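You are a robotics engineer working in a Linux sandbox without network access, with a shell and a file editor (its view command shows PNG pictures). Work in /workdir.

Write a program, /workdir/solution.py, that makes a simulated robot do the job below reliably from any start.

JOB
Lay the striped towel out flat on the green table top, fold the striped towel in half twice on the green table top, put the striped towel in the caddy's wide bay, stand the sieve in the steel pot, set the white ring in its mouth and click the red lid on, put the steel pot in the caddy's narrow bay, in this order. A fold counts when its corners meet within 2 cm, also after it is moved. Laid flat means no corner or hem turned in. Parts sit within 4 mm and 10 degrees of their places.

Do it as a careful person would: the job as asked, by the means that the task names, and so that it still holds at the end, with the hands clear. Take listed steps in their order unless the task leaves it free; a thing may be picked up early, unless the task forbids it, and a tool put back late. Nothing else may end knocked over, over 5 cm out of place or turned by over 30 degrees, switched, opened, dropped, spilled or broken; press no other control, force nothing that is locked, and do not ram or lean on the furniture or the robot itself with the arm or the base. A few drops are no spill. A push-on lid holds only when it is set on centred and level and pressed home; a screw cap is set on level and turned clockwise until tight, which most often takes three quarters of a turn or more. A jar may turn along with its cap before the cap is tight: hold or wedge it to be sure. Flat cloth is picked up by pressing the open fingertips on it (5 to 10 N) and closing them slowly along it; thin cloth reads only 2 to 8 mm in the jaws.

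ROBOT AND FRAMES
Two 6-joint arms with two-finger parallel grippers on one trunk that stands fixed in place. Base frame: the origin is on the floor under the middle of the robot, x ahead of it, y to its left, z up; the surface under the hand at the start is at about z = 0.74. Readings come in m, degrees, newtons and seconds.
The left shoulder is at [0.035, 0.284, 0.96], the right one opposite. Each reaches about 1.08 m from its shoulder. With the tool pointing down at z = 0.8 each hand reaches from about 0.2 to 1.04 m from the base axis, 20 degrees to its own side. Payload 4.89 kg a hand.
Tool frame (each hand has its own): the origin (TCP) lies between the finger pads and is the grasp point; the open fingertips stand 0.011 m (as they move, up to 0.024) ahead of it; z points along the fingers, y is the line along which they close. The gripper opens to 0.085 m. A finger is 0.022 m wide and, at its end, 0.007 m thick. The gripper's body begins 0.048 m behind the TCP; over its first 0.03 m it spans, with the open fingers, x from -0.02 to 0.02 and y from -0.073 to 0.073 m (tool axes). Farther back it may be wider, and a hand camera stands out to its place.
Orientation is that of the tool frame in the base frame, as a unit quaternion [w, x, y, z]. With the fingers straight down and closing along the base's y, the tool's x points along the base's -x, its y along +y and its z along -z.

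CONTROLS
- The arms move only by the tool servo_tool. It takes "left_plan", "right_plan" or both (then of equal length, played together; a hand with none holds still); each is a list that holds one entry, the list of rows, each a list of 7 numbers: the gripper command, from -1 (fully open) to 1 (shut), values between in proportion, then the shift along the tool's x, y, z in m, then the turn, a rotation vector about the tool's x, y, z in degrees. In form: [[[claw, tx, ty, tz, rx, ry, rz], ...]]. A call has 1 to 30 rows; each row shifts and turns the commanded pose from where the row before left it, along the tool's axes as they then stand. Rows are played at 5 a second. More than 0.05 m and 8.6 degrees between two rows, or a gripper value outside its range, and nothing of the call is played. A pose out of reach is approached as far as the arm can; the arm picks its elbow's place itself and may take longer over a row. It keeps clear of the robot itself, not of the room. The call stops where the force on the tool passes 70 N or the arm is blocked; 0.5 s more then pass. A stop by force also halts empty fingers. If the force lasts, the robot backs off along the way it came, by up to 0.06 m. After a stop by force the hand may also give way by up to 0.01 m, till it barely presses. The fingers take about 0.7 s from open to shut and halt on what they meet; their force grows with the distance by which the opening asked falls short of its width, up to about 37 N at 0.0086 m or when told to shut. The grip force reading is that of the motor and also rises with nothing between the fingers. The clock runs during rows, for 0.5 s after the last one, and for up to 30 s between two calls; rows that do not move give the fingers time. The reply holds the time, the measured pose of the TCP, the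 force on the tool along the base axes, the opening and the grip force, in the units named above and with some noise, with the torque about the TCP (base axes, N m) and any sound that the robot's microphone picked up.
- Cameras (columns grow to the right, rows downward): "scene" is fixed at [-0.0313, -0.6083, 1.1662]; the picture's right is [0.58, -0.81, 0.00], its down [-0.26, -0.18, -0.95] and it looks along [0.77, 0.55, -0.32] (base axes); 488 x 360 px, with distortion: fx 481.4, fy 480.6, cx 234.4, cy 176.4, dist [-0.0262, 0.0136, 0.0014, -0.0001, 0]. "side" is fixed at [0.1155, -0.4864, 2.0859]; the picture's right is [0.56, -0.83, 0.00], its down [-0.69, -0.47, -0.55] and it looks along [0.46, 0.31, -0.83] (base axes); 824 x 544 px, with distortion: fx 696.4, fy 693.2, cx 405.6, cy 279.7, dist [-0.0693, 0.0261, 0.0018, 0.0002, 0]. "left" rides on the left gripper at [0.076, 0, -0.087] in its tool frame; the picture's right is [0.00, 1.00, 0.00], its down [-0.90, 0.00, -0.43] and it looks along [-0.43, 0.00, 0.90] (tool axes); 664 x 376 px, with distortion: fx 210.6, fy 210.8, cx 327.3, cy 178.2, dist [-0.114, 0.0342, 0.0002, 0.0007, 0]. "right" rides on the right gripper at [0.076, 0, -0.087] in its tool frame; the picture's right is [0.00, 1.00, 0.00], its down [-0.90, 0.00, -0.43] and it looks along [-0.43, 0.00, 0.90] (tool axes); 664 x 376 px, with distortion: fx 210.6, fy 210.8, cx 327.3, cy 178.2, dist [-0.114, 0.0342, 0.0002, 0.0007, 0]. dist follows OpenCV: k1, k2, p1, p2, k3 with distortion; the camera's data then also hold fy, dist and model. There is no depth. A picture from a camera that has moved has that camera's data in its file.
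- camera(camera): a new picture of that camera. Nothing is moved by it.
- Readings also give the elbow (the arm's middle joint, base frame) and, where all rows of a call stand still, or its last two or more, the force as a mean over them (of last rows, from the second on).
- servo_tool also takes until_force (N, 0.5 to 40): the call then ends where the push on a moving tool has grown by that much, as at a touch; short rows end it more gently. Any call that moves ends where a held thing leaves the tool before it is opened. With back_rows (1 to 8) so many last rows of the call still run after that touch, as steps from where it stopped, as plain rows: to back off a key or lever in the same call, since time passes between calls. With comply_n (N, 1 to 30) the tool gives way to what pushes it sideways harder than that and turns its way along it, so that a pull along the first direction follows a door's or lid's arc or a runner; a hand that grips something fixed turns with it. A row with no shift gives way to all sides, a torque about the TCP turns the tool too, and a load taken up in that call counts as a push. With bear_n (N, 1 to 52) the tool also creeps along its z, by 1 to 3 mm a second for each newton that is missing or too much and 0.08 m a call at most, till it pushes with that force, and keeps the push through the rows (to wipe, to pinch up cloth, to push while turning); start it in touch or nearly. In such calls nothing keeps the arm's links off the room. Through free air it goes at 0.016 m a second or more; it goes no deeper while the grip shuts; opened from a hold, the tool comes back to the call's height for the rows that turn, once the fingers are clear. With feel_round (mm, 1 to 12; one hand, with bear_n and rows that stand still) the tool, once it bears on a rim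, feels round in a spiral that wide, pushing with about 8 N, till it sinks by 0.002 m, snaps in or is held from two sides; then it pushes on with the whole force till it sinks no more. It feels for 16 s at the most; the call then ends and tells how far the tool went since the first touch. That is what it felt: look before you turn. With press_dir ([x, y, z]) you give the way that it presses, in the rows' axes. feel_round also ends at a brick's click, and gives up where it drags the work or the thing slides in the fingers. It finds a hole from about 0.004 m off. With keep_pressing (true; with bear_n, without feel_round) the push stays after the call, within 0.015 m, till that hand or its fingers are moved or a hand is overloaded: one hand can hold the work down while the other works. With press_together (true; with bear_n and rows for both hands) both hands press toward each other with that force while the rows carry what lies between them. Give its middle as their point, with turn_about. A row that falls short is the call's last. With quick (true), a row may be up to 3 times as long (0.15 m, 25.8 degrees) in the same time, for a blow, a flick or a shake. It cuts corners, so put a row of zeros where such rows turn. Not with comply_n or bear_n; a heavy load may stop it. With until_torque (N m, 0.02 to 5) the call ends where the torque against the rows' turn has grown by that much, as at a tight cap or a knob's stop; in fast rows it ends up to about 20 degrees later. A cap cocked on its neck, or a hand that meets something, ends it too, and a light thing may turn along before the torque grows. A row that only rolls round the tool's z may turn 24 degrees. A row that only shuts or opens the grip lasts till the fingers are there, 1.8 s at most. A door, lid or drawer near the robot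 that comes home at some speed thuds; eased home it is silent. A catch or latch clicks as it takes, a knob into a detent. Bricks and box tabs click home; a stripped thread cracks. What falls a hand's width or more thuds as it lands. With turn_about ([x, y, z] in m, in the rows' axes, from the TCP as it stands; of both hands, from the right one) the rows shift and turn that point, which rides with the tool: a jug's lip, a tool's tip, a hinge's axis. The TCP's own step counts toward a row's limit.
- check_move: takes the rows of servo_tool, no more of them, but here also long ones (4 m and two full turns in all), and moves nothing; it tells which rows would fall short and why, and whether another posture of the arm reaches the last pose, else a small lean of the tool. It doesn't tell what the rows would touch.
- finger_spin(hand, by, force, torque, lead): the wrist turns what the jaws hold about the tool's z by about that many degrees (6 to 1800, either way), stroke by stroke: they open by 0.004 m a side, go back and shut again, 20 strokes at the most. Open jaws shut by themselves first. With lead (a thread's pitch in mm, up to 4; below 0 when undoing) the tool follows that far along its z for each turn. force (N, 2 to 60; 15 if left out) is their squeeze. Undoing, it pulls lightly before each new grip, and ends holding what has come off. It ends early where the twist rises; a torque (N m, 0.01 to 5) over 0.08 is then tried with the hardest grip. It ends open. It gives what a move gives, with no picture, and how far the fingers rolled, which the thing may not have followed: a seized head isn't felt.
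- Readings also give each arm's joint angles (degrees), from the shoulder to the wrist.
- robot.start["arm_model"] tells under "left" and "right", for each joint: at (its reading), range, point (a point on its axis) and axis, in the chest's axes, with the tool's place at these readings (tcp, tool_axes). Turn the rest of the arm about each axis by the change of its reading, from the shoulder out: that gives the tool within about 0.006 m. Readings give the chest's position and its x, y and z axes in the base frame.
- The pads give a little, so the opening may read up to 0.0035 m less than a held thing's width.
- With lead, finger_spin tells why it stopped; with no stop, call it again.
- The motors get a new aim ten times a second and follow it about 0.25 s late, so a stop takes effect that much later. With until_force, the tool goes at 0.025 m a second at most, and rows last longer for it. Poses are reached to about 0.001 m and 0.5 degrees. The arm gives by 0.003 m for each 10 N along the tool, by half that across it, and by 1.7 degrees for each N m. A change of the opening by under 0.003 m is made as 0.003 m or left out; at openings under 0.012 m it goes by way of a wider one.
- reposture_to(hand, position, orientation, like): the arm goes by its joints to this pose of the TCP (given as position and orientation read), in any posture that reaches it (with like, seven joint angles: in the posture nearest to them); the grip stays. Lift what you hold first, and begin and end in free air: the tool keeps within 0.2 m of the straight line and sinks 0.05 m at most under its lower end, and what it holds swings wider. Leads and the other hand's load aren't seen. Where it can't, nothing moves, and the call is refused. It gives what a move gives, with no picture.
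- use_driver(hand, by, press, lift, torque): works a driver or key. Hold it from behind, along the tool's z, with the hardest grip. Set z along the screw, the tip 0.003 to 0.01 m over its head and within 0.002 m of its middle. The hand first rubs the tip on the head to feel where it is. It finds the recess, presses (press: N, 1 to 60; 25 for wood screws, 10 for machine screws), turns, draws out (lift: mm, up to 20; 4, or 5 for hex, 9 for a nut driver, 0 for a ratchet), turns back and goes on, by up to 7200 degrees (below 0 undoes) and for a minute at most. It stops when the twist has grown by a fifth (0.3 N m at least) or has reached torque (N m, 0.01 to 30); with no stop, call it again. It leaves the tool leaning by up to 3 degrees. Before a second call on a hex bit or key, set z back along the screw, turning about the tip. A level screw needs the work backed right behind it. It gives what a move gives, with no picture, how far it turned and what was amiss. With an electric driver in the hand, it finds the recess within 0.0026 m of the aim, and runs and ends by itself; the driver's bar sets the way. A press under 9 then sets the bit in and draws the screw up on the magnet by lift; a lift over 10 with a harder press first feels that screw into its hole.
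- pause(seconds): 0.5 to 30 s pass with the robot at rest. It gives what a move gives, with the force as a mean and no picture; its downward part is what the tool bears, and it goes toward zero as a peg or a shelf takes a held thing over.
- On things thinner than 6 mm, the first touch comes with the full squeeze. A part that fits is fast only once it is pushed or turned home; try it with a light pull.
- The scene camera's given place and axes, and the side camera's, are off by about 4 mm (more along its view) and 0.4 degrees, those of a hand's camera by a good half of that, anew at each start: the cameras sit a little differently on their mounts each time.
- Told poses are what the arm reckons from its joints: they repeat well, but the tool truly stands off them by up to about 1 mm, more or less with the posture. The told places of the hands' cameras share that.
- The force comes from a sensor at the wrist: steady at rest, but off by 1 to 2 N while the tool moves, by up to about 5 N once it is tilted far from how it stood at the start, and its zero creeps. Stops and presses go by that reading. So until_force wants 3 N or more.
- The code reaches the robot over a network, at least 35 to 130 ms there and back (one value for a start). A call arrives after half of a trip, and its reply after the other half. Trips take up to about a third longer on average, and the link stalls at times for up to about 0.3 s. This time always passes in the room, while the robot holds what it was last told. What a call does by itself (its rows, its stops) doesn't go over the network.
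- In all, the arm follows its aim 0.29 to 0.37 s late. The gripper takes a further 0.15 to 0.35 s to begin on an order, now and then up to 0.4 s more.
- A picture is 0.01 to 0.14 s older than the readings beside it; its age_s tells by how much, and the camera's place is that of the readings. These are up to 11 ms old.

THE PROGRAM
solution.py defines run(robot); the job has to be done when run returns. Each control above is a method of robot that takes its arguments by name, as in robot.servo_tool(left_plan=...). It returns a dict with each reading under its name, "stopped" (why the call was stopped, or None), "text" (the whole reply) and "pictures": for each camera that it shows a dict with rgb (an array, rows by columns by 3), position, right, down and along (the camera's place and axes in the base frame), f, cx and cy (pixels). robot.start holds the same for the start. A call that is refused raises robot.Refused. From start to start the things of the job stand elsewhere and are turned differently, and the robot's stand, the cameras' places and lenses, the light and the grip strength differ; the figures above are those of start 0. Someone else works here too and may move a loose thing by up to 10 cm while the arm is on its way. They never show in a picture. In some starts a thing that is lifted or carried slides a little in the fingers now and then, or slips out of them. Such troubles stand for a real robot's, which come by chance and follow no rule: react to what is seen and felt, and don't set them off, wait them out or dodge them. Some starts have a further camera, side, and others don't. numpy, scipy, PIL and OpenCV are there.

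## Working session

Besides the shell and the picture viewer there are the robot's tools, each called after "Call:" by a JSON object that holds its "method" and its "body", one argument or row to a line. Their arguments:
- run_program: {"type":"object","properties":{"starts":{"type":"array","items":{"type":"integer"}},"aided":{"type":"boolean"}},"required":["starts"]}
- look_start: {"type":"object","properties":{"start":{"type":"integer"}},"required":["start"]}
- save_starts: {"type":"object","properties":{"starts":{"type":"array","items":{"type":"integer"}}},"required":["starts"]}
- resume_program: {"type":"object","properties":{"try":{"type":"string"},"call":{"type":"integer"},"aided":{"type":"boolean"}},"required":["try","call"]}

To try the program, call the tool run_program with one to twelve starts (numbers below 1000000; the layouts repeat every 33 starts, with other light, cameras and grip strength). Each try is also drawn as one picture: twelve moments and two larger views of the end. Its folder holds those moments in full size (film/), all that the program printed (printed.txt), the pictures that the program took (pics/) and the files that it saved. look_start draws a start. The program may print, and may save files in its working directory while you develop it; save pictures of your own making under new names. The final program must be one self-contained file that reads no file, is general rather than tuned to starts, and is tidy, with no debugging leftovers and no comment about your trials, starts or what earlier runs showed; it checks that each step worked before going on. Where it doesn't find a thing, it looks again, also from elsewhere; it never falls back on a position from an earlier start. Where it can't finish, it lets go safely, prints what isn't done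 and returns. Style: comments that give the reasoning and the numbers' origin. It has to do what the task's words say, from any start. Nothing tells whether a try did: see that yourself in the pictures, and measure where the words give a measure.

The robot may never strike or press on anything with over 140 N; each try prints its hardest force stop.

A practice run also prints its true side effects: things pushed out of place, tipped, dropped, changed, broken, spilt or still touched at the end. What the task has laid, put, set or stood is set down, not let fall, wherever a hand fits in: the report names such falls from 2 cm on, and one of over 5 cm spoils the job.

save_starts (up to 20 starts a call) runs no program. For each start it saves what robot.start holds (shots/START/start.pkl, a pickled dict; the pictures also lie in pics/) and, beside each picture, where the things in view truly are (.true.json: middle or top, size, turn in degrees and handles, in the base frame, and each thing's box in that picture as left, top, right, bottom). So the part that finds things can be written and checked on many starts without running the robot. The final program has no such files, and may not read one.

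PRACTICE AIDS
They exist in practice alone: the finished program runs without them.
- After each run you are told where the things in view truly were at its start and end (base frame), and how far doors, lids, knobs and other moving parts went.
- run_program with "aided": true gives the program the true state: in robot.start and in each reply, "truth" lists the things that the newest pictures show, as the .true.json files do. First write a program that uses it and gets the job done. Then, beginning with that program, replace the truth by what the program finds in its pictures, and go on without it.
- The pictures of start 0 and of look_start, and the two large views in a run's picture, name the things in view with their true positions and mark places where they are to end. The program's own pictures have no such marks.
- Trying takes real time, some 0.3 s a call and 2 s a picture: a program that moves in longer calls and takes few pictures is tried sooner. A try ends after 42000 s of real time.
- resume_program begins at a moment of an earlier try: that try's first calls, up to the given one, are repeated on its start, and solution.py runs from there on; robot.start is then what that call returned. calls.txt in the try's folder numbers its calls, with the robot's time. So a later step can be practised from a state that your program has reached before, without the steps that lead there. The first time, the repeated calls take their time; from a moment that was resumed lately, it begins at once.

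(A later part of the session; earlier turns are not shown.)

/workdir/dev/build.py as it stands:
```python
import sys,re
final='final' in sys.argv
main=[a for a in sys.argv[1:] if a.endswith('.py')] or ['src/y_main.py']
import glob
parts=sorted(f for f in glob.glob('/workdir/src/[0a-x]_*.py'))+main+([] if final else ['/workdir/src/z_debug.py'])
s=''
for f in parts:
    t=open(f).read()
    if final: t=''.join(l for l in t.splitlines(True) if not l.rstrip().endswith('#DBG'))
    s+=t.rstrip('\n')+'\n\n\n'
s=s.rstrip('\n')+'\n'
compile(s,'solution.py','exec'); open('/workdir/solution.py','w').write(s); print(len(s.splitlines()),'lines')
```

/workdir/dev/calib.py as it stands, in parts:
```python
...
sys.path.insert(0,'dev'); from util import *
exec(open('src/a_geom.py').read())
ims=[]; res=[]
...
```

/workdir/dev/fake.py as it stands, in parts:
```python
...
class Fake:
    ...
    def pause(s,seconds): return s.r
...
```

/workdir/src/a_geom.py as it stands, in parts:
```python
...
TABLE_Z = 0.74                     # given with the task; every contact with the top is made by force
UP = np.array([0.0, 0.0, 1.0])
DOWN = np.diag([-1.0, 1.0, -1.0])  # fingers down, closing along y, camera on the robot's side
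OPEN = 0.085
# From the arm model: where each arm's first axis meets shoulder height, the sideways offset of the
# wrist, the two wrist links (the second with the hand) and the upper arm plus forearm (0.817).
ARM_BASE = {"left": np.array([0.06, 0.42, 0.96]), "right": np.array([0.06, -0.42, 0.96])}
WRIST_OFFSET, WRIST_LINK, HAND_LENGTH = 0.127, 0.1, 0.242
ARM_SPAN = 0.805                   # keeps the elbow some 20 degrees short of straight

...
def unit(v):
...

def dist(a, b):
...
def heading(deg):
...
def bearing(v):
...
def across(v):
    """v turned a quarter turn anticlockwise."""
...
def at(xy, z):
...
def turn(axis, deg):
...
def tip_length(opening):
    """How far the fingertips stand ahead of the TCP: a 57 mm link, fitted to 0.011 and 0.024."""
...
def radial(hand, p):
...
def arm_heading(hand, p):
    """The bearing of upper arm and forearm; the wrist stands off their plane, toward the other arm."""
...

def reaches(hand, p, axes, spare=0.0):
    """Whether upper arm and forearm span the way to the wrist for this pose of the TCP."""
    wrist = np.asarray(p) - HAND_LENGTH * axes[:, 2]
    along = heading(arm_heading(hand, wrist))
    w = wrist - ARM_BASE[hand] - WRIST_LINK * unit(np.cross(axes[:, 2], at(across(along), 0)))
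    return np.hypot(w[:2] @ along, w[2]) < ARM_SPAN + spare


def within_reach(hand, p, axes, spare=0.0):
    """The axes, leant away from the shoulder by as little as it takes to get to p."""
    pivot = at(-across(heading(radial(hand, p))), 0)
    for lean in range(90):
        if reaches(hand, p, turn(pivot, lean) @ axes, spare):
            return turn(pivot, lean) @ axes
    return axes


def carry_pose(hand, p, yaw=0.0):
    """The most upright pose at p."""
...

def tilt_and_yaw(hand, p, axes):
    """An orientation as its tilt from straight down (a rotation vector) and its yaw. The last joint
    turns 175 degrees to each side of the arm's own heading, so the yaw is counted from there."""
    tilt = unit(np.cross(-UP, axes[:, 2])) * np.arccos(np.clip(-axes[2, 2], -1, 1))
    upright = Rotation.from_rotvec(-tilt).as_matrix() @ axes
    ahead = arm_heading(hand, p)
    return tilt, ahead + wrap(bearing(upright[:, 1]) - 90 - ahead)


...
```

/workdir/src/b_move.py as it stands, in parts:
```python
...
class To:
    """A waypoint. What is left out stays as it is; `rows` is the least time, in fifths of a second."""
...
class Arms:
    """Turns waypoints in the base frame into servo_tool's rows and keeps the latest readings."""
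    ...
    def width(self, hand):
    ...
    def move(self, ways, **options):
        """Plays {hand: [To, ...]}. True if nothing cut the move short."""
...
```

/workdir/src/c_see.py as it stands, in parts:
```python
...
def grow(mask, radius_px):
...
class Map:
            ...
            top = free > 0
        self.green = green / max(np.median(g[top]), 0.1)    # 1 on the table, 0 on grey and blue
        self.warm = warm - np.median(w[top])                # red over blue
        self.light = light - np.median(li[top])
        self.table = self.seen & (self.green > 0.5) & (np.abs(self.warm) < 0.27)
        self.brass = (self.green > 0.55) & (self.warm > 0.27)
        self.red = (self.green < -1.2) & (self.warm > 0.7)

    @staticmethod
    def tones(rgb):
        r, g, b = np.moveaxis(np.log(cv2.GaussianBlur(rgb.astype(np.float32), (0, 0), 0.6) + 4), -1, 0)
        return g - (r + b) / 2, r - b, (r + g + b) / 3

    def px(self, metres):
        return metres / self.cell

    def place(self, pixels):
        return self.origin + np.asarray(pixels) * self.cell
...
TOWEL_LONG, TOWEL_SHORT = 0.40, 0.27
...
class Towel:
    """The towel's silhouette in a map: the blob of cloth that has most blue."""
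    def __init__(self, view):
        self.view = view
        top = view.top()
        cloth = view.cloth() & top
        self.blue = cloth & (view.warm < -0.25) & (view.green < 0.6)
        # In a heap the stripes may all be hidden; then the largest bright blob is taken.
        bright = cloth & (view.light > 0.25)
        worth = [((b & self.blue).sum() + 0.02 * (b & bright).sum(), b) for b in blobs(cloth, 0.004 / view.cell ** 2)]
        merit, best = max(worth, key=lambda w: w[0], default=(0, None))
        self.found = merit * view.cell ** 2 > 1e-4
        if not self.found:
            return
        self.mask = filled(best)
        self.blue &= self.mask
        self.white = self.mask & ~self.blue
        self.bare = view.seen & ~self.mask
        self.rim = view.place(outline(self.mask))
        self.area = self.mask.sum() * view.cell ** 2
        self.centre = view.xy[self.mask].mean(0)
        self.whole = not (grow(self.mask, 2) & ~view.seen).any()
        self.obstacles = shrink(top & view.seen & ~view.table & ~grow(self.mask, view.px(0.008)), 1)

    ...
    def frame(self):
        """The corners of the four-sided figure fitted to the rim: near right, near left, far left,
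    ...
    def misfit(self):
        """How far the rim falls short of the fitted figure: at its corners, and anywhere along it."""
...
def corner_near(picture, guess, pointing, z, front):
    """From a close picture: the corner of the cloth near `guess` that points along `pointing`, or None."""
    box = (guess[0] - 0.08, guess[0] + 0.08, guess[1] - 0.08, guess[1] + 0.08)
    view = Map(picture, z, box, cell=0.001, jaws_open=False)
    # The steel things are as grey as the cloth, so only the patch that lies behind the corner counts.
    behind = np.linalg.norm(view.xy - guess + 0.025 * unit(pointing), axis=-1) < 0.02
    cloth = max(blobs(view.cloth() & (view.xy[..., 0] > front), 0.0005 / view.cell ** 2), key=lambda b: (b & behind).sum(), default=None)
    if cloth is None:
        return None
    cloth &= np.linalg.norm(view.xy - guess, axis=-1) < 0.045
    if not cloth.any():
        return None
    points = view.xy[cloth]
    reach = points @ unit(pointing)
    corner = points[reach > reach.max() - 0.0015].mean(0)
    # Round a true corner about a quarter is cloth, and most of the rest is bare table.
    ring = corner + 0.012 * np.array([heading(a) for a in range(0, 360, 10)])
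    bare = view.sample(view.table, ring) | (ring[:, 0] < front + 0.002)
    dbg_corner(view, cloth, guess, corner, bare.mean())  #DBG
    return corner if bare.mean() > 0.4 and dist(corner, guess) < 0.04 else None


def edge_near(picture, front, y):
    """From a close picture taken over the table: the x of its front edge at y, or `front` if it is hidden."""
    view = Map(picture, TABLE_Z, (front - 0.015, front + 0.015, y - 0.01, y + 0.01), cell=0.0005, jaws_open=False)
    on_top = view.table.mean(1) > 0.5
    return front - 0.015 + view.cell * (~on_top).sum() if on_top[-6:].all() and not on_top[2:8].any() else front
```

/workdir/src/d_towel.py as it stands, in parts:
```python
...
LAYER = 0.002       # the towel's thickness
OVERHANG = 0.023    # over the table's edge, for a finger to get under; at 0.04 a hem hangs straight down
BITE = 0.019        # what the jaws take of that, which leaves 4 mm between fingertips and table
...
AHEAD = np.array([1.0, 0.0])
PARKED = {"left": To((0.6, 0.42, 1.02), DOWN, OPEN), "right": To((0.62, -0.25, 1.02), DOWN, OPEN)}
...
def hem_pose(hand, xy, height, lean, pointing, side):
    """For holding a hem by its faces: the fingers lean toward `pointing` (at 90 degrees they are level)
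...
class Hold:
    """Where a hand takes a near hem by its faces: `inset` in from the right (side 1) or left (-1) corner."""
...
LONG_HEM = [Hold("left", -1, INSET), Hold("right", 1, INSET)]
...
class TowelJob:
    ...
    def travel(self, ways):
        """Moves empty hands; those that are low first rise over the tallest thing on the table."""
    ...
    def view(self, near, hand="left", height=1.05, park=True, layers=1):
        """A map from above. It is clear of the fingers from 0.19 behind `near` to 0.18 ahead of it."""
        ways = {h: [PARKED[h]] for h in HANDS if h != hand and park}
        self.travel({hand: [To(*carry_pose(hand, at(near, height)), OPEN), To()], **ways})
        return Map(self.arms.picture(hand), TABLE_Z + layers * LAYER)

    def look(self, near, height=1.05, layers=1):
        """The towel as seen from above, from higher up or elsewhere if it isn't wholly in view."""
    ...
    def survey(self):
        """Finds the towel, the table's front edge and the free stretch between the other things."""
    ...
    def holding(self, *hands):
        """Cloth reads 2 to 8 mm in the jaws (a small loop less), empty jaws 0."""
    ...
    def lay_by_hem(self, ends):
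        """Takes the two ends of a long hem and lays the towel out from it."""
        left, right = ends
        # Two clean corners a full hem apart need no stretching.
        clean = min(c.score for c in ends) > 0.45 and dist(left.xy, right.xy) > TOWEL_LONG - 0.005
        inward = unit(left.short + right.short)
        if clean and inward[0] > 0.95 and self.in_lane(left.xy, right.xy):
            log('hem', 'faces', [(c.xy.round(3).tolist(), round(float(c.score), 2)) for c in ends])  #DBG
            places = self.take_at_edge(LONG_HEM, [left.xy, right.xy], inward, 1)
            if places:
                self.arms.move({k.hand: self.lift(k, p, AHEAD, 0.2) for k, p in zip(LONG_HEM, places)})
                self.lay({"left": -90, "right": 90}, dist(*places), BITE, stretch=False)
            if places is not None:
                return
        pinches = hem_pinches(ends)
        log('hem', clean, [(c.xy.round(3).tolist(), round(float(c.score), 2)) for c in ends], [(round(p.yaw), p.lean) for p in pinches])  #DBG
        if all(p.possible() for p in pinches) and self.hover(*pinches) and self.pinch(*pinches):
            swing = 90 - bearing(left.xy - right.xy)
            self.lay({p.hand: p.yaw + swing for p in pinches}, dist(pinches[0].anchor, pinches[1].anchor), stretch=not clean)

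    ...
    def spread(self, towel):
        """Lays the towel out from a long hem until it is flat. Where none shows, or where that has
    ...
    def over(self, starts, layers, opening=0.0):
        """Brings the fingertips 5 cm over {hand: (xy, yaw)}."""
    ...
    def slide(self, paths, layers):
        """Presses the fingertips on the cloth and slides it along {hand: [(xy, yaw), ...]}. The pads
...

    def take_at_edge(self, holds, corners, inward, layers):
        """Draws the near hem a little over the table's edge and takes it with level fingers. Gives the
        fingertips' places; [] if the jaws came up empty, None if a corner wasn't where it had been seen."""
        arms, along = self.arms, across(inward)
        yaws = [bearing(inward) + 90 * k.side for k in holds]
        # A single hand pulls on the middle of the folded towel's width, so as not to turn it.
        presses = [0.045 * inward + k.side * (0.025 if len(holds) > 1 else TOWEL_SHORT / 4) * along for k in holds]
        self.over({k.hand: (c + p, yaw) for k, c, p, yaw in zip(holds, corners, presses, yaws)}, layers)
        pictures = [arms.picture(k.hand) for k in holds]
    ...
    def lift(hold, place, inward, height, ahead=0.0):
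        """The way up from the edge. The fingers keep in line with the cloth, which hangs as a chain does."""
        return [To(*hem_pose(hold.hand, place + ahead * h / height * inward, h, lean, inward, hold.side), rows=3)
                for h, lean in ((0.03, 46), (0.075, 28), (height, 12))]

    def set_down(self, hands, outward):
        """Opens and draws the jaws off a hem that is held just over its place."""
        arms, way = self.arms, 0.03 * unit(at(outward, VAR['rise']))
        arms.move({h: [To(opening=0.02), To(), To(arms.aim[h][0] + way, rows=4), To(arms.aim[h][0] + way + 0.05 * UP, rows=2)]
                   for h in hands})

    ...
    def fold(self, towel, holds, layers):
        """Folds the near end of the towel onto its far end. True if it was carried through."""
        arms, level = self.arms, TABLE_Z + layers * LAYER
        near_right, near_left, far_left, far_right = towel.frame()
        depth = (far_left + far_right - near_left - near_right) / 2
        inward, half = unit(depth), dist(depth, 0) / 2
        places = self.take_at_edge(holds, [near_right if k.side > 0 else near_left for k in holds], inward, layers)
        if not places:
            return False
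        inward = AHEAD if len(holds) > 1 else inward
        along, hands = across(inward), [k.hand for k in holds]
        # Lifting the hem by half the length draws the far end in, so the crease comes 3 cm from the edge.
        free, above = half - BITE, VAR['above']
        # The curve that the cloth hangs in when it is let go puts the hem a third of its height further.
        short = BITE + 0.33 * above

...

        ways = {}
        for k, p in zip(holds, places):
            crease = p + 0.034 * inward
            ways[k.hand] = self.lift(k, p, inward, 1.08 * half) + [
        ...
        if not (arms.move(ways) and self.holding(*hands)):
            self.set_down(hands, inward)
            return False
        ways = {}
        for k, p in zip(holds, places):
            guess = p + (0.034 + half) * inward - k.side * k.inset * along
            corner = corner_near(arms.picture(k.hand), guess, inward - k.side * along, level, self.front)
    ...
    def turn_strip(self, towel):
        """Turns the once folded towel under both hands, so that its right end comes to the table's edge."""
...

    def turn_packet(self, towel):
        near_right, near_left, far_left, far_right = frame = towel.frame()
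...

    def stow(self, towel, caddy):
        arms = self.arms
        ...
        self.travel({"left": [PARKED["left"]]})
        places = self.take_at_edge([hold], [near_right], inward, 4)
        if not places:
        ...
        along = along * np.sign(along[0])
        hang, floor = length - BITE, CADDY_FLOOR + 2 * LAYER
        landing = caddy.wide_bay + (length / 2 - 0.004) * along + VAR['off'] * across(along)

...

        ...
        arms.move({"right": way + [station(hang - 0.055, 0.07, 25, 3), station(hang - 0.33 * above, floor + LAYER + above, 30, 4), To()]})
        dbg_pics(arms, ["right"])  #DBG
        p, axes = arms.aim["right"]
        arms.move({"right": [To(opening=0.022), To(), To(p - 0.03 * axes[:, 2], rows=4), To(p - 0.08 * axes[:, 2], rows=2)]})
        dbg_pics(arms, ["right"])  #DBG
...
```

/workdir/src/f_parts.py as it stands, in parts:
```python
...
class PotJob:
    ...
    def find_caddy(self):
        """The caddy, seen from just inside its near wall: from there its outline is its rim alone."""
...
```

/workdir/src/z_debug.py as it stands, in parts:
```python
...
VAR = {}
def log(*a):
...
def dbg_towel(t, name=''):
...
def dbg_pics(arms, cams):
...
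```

View /workdir/dev/m.png

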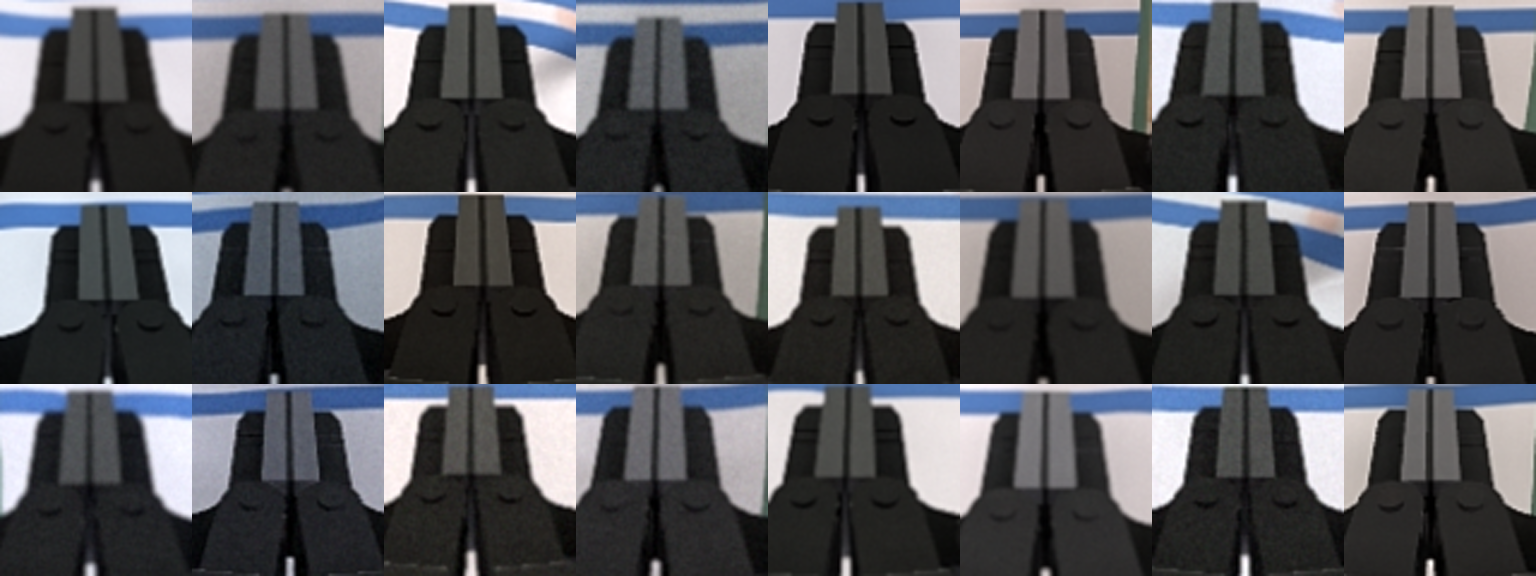

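```bash
cd /workdir && cp src/d_towel.py dev/d_towel_023.py && python3 - <<'E'
p='src/a_geom.py'; s=open(p).read()
old=s[s.index("def reaches("):s.index("def within_reach")]
new='''def arm_plane(hand, p, axes):
    """For a pose of the TCP: the way from shoulder to wrist, and the wrist's link, as (ahead, up)."""
    wrist = np.asarray(p) - HAND_LENGTH * axes[:, 2]
    along = heading(arm_heading(hand, wrist))
    link = unit(np.cross(axes[:, 2], at(across(along), 0)))
    return [np.array([v[:2] @ along, v[2]]) for v in (wrist - ARM_BASE[hand] - WRIST_LINK * link, link)]


def reaches(hand, p, axes, spare=0.0):
    """Whether upper arm and forearm span the way to the wrist for this pose of the TCP."""
    return dist(arm_plane(hand, p, axes)[0], 0) < ARM_SPAN + spare


def wrist_pitch(hand, p, axes):
    """The angle of the wrist's first joint for this pose of the TCP; the joint ends at 273 degrees."""
    way, link = arm_plane(hand, p, axes)
    span = dist(way, 0)
    inner = np.arccos(min(1, (FOREARM ** 2 + span ** 2 - UPPER_ARM ** 2) / (2 * FOREARM * span)))
    return 90 - bearing(way) + np.degrees(inner) + bearing(link)


'''
s=s.replace(old,new)
s=s.replace('''# wrist, the two wrist links (the second with the hand) and the upper arm plus forearm (0.817).''','''# wrist, the two wrist links (the second with the hand), the upper arm and the forearm.''')
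s=s.replace("ARM_SPAN = 0.805 ","UPPER_ARM, FOREARM = 0.425, 0.392\nARM_SPAN = 0.805 ")
s=s.replace('''def tilt_and_yaw(''','''def view_pose(hand, xy, height):
    """The most upright pose that points at xy on the table from as far off as `height` is."""
    pivot = at(-across(heading(radial(hand, xy))), 0)
    for lean in range(60):
        axes = turn(pivot, lean) @ DOWN
        p = at(xy, TABLE_Z) - (height - TABLE_Z) * axes[:, 2]
        if reaches(hand, p, axes):
            break
    return p, axes


def tilt_and_yaw(''')
open(p,'w').write(s)

p='src/c_see.py'; s=open(p).read()
s=s.replace("self.whole = not (grow(self.mask, 2) & ~view.seen).any()","self.whole = not (grow(self.mask, 4) & ~view.seen).any()")
s=s.replace("    corner = points[reach > reach.max() - 0.0015].mean(0)\n","    # Blur rounds the corner off by about 2 mm.\n    corner = points[reach > reach.max() - 0.0015].mean(0) + 0.002 * unit(pointing)\n")
s=s.replace("    return front - 0.015 + view.cell * (~on_top).sum() if","    # The floor's colour bleeds 2 mm into the top's.\n    return front - 0.017 + view.cell * (~on_top).sum() if")
open(p,'w').write(s)

p='src/d_towel.py'; s=open(p).read()
old=s[s.index("OVERHANG = "):s.index("ABOVE = ")]
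new='''OVERHANG = {1: 0.019, 2: 0.0205, 4: 0.0235}     # over the table's edge, by layers; 0.04 would hang straight down
GAP = 0.005         # between the table's edge and the fingertips that take the overhang
'''
s=s.replace(old,new)
s=s.replace("To(*carry_pose(hand, at(near, height)), OPEN), To()], **ways})","To(*view_pose(hand, near, height), OPEN), To()], **ways})")
s=s.replace("self.take_at_edge(LONG_HEM, [left.xy, right.xy], inward, 1)","self.take_at_edge(LONG_HEM, [left.xy, right.xy], TOWEL_SHORT * inward, 1)")
s=s.replace("dist(*places), BITE, stretch=False)","dist(*places), OVERHANG[1] - GAP, stretch=False)")
old=s[s.index("    def take_at_edge("):s.index("    @staticmethod\n    def lift")]
new='''    def take_at_edge(self, holds, corners, depth, layers):
        """Draws the near hem a little over the table's edge and takes it by its faces; `depth` leads
        from that hem to the far one. Gives the fingertips' places; [] if a grip was bad, None if a
        corner wasn't where it had been seen."""
        arms, inward, along = self.arms, unit(depth), across(unit(depth))
        yaws = [bearing(inward) + 90 * k.side for k in holds]
        # A single hand pulls on the middle of the folded towel's width, so as not to turn it.
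        presses = [0.045 * inward + k.side * (0.025 if len(holds) > 1 else TOWEL_SHORT / 4) * along for k in holds]
        self.over({k.hand: (c + p, yaw) for k, c, p, yaw in zip(holds, corners, presses, yaws)}, layers)
        pictures = [arms.picture(k.hand) for k in holds]
        seen = [corner_near(picture, c, -inward - k.side * along, TABLE_Z + layers * LAYER, self.front)
                for picture, k, c in zip(pictures, holds, corners)]
        if any(s is None or dist(s, c) > 0.02 for s, c in zip(seen, corners)):
            return None
        # Each hand goes by the edge as its own camera sees it.
        fronts = [edge_near(picture, self.front, s[1] - 0.03 * k.side) for picture, k, s in zip(pictures, holds, seen)]
        self.front = float(np.mean(fronts))
        grips = [s + k.side * k.inset * along for k, s in zip(holds, seen)]
        if len(holds) > 1:
            swing, y = -bearing(inward), (grips[0][1] + grips[1][1]) / 2
            goals = [np.array([x - OVERHANG[layers], y - k.side * dist(*grips) / 2]) for k, x in zip(holds, fronts)]
        else:
            # Askew, one side of the finger comes nearer to the edge than its middle.
            x = fronts[0] - OVERHANG[layers] - 0.011 * abs(inward[1])
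            swing, goals = 0, [grips[0] + (x - grips[0][0]) / inward[0] * inward]
        spin = turn(UP, swing)[:2, :2]
        paths = {k.hand: [(s + p, yaw), (goal + spin @ (s + p - grip), yaw + swing)]
                 for k, s, p, yaw, grip, goal in zip(holds, seen, presses, yaws, grips, goals)}
        self.slide(paths, layers)
        inward = spin @ inward
        places = [goal + (OVERHANG[layers] - GAP) * inward for goal in goals]
        log('edge', fronts, [p.round(4).tolist() for p in places], bearing(inward))  #DBG
        if self.scoop(holds, places, inward, layers):
            return places
        # Pushed, cloth buckles, so it is pulled back on to the table by its far end.
        far = (dist(depth, 0) - 0.09) * inward
        paths = {h: [(path[-1][0] + far + k * inward, path[-1][1]) for k in (0, 0.045)] for h, path in paths.items()}
        self.over({h: path[0] for h, path in paths.items()}, layers)
        self.slide(paths, layers)
        return []

    def scoop(self, holds, places, inward, layers):
        """An overhanging hem droops by up to 45 degrees and doesn't slide on the pads. So the lower
        finger goes in under it, lifts it level, and stays there while the other comes down on it."""
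        arms, wide = self.arms, 0.055 + 0.005 * layers
        near, under, shut, away = {}, {}, {}, {}
        for k, place in zip(holds, places):
            lean = next(a for a in range(90, 0, -2) if wrist_pitch(k.hand, *hem_pose(k.hand, place - 0.03 * inward, 0, a, inward, k.side)) < 268)

            def lower_finger(back, height, opening, rows, asked=None):
                p, axes = hem_pose(k.hand, place - back * inward, height, lean, inward, k.side)
                p = p + opening / 2 * axes[:, 1] * np.sign(axes[2, 1]) + (tip_length(0) - tip_length(opening)) * axes[:, 2]
                return To(p, axes, opening if asked is None else asked, rows)

            high = To(*hem_pose(k.hand, place - 0.04 * inward, 0.08, 35, inward, k.side), wide)
            # The top is 25 mm thick; any lower, the fingertip could hook under it.
            near[k.hand] = [high, lower_finger(0.028, -0.023, wide, 2), To()]
            under[k.hand] = [lower_finger(-0.002, -0.023, wide, 3), To(), lower_finger(0, 0.001, wide, 4)]
            # The gripper follows some two rows later than the arm, so it is sent off as much earlier.
            shut[k.hand] = [To(opening=2 / 3 * wide, rows=2), lower_finger(0, 0.001, wide / 3, 4, 0), lower_finger(0, layers * LAYER / 2, 0, 2), To()]
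            away[k.hand] = [To(opening=wide), To(arms.aim[k.hand][0] * 0 + at(place - 0.06 * inward, TABLE_Z + 0.01), rows=3), high]
            log('   lean', k.hand, lean)  #DBG
        arms.move(near, quick=True)
        if arms.move(under):
            dbg_pics(arms, list(under))  #DBG
            arms.move(shut)
            dbg_pics(arms, list(under))  #DBG
            # A hem that has rolled up in the jaws reads 9 mm or more.
            if any(arms.width(h) > 0.0075 for h in shut):
                arms.pause()
            if self.holding(*shut) and all(arms.width(h) < 0.0065 + 0.0005 * layers for h in shut):
                return True
        arms.move(away)
        return False

'''.replace("arms.aim[k.hand][0] * 0 + ","")
s=s.replace(old,new)
s=s.replace("for h, lean in ((0.03, 46), (0.075, 28), (height, 12))]","for h, lean in ((0.03, 48), (0.075, 28), (height, 12))]")
s=s.replace('''    def set_down(self, hands, outward):''','''    def set_down(self, hands, outward, rise):''').replace("0.03 * unit(at(outward, VAR['rise']))","0.028 * unit(at(outward, rise))").replace("self.set_down(hands, inward)","self.set_down(hands, inward, VAR['rise'])")
s=s.replace("for k in holds], inward, layers)\n        if not places:\n            return False\n        inward = AHEAD","for k in holds], depth, layers)\n        if not places:\n            return False\n        inward = AHEAD")
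s=s.replace("free, above = half - BITE, VAR['above']","bite = OVERHANG[layers] - GAP\n        free, above = half - bite, VAR['above']").replace("short = BITE + 0.33 * above","short = bite + 0.33 * above")
s=s.replace("crease = p + 0.034 * inward","crease = p + (0.03 + GAP) * inward").replace("guess = p + (0.034 + half) * inward","guess = p + (0.03 + GAP + half) * inward")
s=s.replace("self.take_at_edge([hold], [near_right], inward, 4)","self.take_at_edge([hold], [near_right], depth, 4)").replace("hang, floor = length - BITE,","hang, floor = length - OVERHANG[4] + GAP,")
old=s[s.index("        p, axes = arms.aim[\"right\"]\n        arms.move({\"right\": [To(opening=0.022)"):s.index("        dbg_pics(arms, [\"right\"])  #DBG\n        return True")]
s=s.replace(old,"        self.set_down([\"right\"], -along, 1.0)\n")
old=s[s.index("    def turn_packet("):s.index("    def stow(")]
new='''    def turn_packet(self, towel, by):
        """Turns the folded towel under the right hand's open fingertips, to lie `by` degrees from straight ahead."""
        near_right, near_left, far_left, far_right = frame = towel.frame()
        centre, askew = frame.mean(0), bearing(far_left + far_right - near_left - near_right)
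        goal = np.array([self.front + 0.035 + TOWEL_LONG / 4, centre[1]])
        path = [(centre, askew + 90)] + [(goal, yaw) for yaw in np.linspace(askew + 90, by + 90, 2 + abs(by) // 50)[1:]]
        self.over({"right": path[0]}, 4, 0.07)
        self.slide({"right": path}, 4)
        return goal

'''
s=s.replace(old,new)
open(p,'w').write(s)
E
grep -n "BITE\|EDGE_LEAN" src/*.py
cat > dev/e6.py <<'E'
def counter():
    import fcntl
    with open('/tmp/ctr','r+') as f:
        fcntl.flock(f,fcntl.LOCK_EX); v=int(f.read()); f.seek(0); f.write(str(v+1)); return v
def sides(t):
    f=t.frame(); return np.linalg.norm(f-np.roll(f,-1,0),axis=1), t.misfit()[1]
def askew(t):
    f=t.frame(); return bearing(f[2]+f[3]-f[0]-f[1])
def run(robot):
    v=counter()
    VAR.update(rounds=7,above=0.012,rise=[0.0,0.8][v%2],inset2=0.06,stow='OOK'[v%3])
    VAR.update(comb=VAR['stow']=='K',off=0.012*(VAR['stow']=='O'))
    log(VAR)
    arms=Arms(robot); job=TowelJob(arms); pot=PotJob(arms)
    try:
        t=job.survey()
        for _ in range(2):
            t=job.spread(t); log('FLAT')
            ok=job.fold(t,LONG_HEM,1); t=job.look(job.middle-[0.03,0],height=1.02,layers=2); log('FOLD1',ok,*sides(t))
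            if ok: break
            VAR['rounds']=2
        else: return
        c=job.turn_strip(t); t=job.look(c+[0.03,0],height=1.06,layers=2); log('TURNED',*sides(t))
        for _ in range(2):
            ok=job.fold(t,[Hold('left',1,VAR['inset2'])],2); t=job.look(c+[-0.02 if ok else 0.03,0],height=0.98 if ok else 1.06,layers=4); log('FOLD2',ok,*sides(t))
            if ok: break
        else: return
        job.travel({"left":[PARKED["left"]]})
        caddy=CADDY(pot)
        if VAR['stow']=='O':
            for by in (-180,0):
                if by==0 and abs(askew(t))<5: break
                c=job.turn_packet(t,by); t=Towel(job.view(c,'right',0.98,layers=4)); dbg_towel(t); log('TURNED2',round(askew(t)),*sides(t))
        for _ in range(2):
            ok=job.stow(t,caddy)
            if ok: break
            t=Towel(job.view(c,'right',0.98,layers=4)); dbg_towel(t); log('STOWFAIL',*sides(t))
        dbg_towel(Towel(job.view(caddy.wide_bay,'right',0.98))); log('STOWED',ok)
    except Trouble as e: log('TROUBLE',e)
def CADDY(pot):
    if _os.getcwd()!='/tmp/fake': return pot.find_caddy()
    class C: narrow_side=np.array([0,-1.]); wide_bay=np.array([0.905,-0.213])
    return C
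E
sed -n 1,200p dev/fake.py | head -40
python3 dev/build.py dev/e6.py; for v in 0 2; do for d in "0 0" "0 0.05" "0.05 -0.05" "0 -0.05"; do echo $v > /tmp/ctr; echo "-- $v $d"; python3 dev/fake2.py $d | head -8; grep lean /tmp/fake/log.txt | tr '\n' ' '; tail -1 /tmp/fake/log.txt; done; done
```

```text
# dry run: a stub robot that plays rows kinematically and returns canned pictures (catches crashes only)
import sys; sys.path.insert(0,'dev')
from util import *
from scipy.spatial.transform import Rotation
def check(h,p,A,t,w):
    if not g['reaches'](h,p,A,0.009): print('REACH',t,h,p)
    al=g['heading'](g['arm_heading'](h,p-0.242*A[:,2])); ax=g['at'](g['across'](al),0); d=g['unit'](np.cross(A[:,2],ax))
    q6=np.degrees(np.arctan2(d@A[:,1],-d@A[:,0])); q5=np.degrees(np.arccos(A[:,2]@ax))
    if abs(q6)>160 or not 25<q5<155: print('WRIST',t,h,p,round(q6),round(q5))
    for name,pt,m in (('cam',(0.076,0,-0.087),0.04),('link',(0,0.068,-0.07),0.01),('link',(0,-0.068,-0.07),0.01)):
        x=p+A@pt
        if x[0]>0.6-m and x[2]<0.74+m: print('LOW',name,t,h,x)
class Fake:
    class Refused(Exception): pass
    def __init__(s,start,pics):
        s.start=pickle.load(open(f'/workdir/shots/{start}/start.pkl','rb')); s.r=dict(s.start); s.pics=list(pics)
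    def servo_tool(s,**k):
        r=dict(s.r); 
        for h in('left','right'):
            if h+'_plan' in k:
                p=np.array(r[h+'_position']); q=r[h+'_orientation']; R=Rotation.from_quat([*q[1:],q[0]]); m=3 if k.get('quick') else 1
                assert 1<=len(k[h+'_plan'][0])<=30
                for row in k[h+'_plan'][0]:
                    assert np.linalg.norm(row[1:4])<=0.05*m and np.linalg.norm(row[4:])<=8.6*m and abs(row[0])<=1
                    p=p+R.apply(row[1:4]); R=R*Rotation.from_rotvec(row[4:],degrees=True); check(h,p,R.as_matrix(),r['time_s'],(1-row[0])*0.0425)
                q=R.as_quat(); r[h+'_position']=p.round(4).tolist(); r[h+'_orientation']=[q[3],*q[:3]]; r[h+'_gripper_width']=max(0.003,round((1-row[0])*0.0425,4)); n=len(k[h+'_plan'][0])
        r['time_s']=round(r['time_s']+0.2*n+0.5,1); s.r=r; return r
    def pause(s,seconds): return s.r
    def camera(s,camera):
        f=s.pics.pop(0) if len(s.pics)>1 else s.pics[0]
        return dict(s.r,pictures={camera:loadpic(f)})
if __name__=='__main__':
    g={}; exec(compile(open('/workdir/solution.py').read(),'/workdir/solution.py','exec'),g)
    pics=[os.path.abspath(f) for f in sys.argv[2:]]
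    os.makedirs('/tmp/fake',exist_ok=True); os.chdir('/tmp/fake'); open('log.txt','w')
    g['corner_near']=lambda pic,guess,*a: guess+0.002
    g['run'](Fake(int(sys.argv[1]),pics))
1658 lines
-- 0 0 0
   lean left 60    lean right 90    lean left 74    lean right 90 STOWED True
-- 0 0 0.05
   lean left 60    lean right 90    lean left 74    lean right 90 STOWED True
-- 0 0.05 -0.05
CLOSE 25.7 0.065 ('w1', 'hand') {'left': array([1.034 , 0.2366, 0.7654]), 'right': array([0.721 , 0.1482, 0.7628])}
CLOSE 30.0 0.065 ('w1', 'hand') {'left': array([1.0344, 0.2367, 0.8255]), 'right': array([0.7212, 0.1482, 0.8228])}
CLOSE 31.1 0.065 ('w1', 'hand') {'left': array([0.8732, 0.193 , 1.0598]), 'right': array([ 0.62, -0.25,  1.02])}
   lean left 68    lean right 90    lean left 80    lean right 90 STOWED True
-- 0 0 -0.05
   lean left 62    lean right 86    lean left 74    lean right 90 STOWED True
-- 2 0 0
   lean left 60    lean right 90    lean left 74    lean right 90 STOWED True
-- 2 0 0.05
   lean left 60    lean right 90    lean left 74    lean right 90 STOWED True
-- 2 0.05 -0.05
CLOSE 25.7 0.065 ('w1', 'hand') {'left': array([1.034 , 0.2366, 0.7654]), 'right': array([0.721 , 0.1482, 0.7628])}
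CLOSE 30.0 0.065 ('w1', 'hand') {'left': array([1.0344, 0.2367, 0.8255]), 'right': array([0.7212, 0.1482, 0.8228])}
CLOSE 31.1 0.065 ('w1', 'hand') {'left': array([0.8732, 0.193 , 1.0598]), 'right': array([ 0.62, -0.25,  1.02])}
   lean left 68    lean right 90    lean left 80    lean right 90 STOWED True
-- 2 0 -0.05
   lean left 62    lean right 86    lean left 74    lean right 90 STOWED True
```

```bash
cd /workdir && cat /tmp/ctr && wc -l src/*.py && cat dev/e6.py
```

```text
3
  154 src/a_geom.py
  107 src/b_move.py
  312 src/c_see.py
  566 src/d_towel.py
  128 src/e_parts_see.py
  269 src/f_parts.py
   69 src/z_debug.py
 1605 total
def counter():
    import fcntl
    with open('/tmp/ctr','r+') as f:
        fcntl.flock(f,fcntl.LOCK_EX); v=int(f.read()); f.seek(0); f.write(str(v+1)); return v
def sides(t):
    f=t.frame(); return np.linalg.norm(f-np.roll(f,-1,0),axis=1), t.misfit()[1]
def askew(t):
    f=t.frame(); return bearing(f[2]+f[3]-f[0]-f[1])
def run(robot):
    v=counter()
    VAR.update(rounds=7,above=0.012,rise=[0.0,0.8][v%2],inset2=0.06,stow='OOK'[v%3])
    VAR.update(comb=VAR['stow']=='K',off=0.012*(VAR['stow']=='O'))
    log(VAR)
    arms=Arms(robot); job=TowelJob(arms); pot=PotJob(arms)
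    try:
        t=job.survey()
        for _ in range(2):
            t=job.spread(t); log('FLAT')
            ok=job.fold(t,LONG_HEM,1); t=job.look(job.middle-[0.03,0],height=1.02,layers=2); log('FOLD1',ok,*sides(t))
            if ok: break
            VAR['rounds']=2
        else: return
        c=job.turn_strip(t); t=job.look(c+[0.03,0],height=1.06,layers=2); log('TURNED',*sides(t))
        for _ in range(2):
            ok=job.fold(t,[Hold('left',1,VAR['inset2'])],2); t=job.look(c+[-0.02 if ok else 0.03,0],height=0.98 if ok else 1.06,layers=4); log('FOLD2',ok,*sides(t))
            if ok: break
        else: return
        job.travel({"left":[PARKED["left"]]})
        caddy=CADDY(pot)
        if VAR['stow']=='O':
            for by in (-180,0):
                if by==0 and abs(askew(t))<5: break
                c=job.turn_packet(t,by); t=Towel(job.view(c,'right',0.98,layers=4)); dbg_towel(t); log('TURNED2',round(askew(t)),*sides(t))
        for _ in range(2):
            ok=job.stow(t,caddy)
            if ok: break
            t=Towel(job.view(c,'right',0.98,layers=4)); dbg_towel(t); log('STOWFAIL',*sides(t))
        dbg_towel(Towel(job.view(caddy.wide_bay,'right',0.98))); log('STOWED',ok)
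    except Trouble as e: log('TROUBLE',e)
def CADDY(pot):
    if _os.getcwd()!='/tmp/fake': return pot.find_caddy()
    class C: narrow_side=np.array([0,-1.]); wide_bay=np.array([0.905,-0.213])
    return C
```

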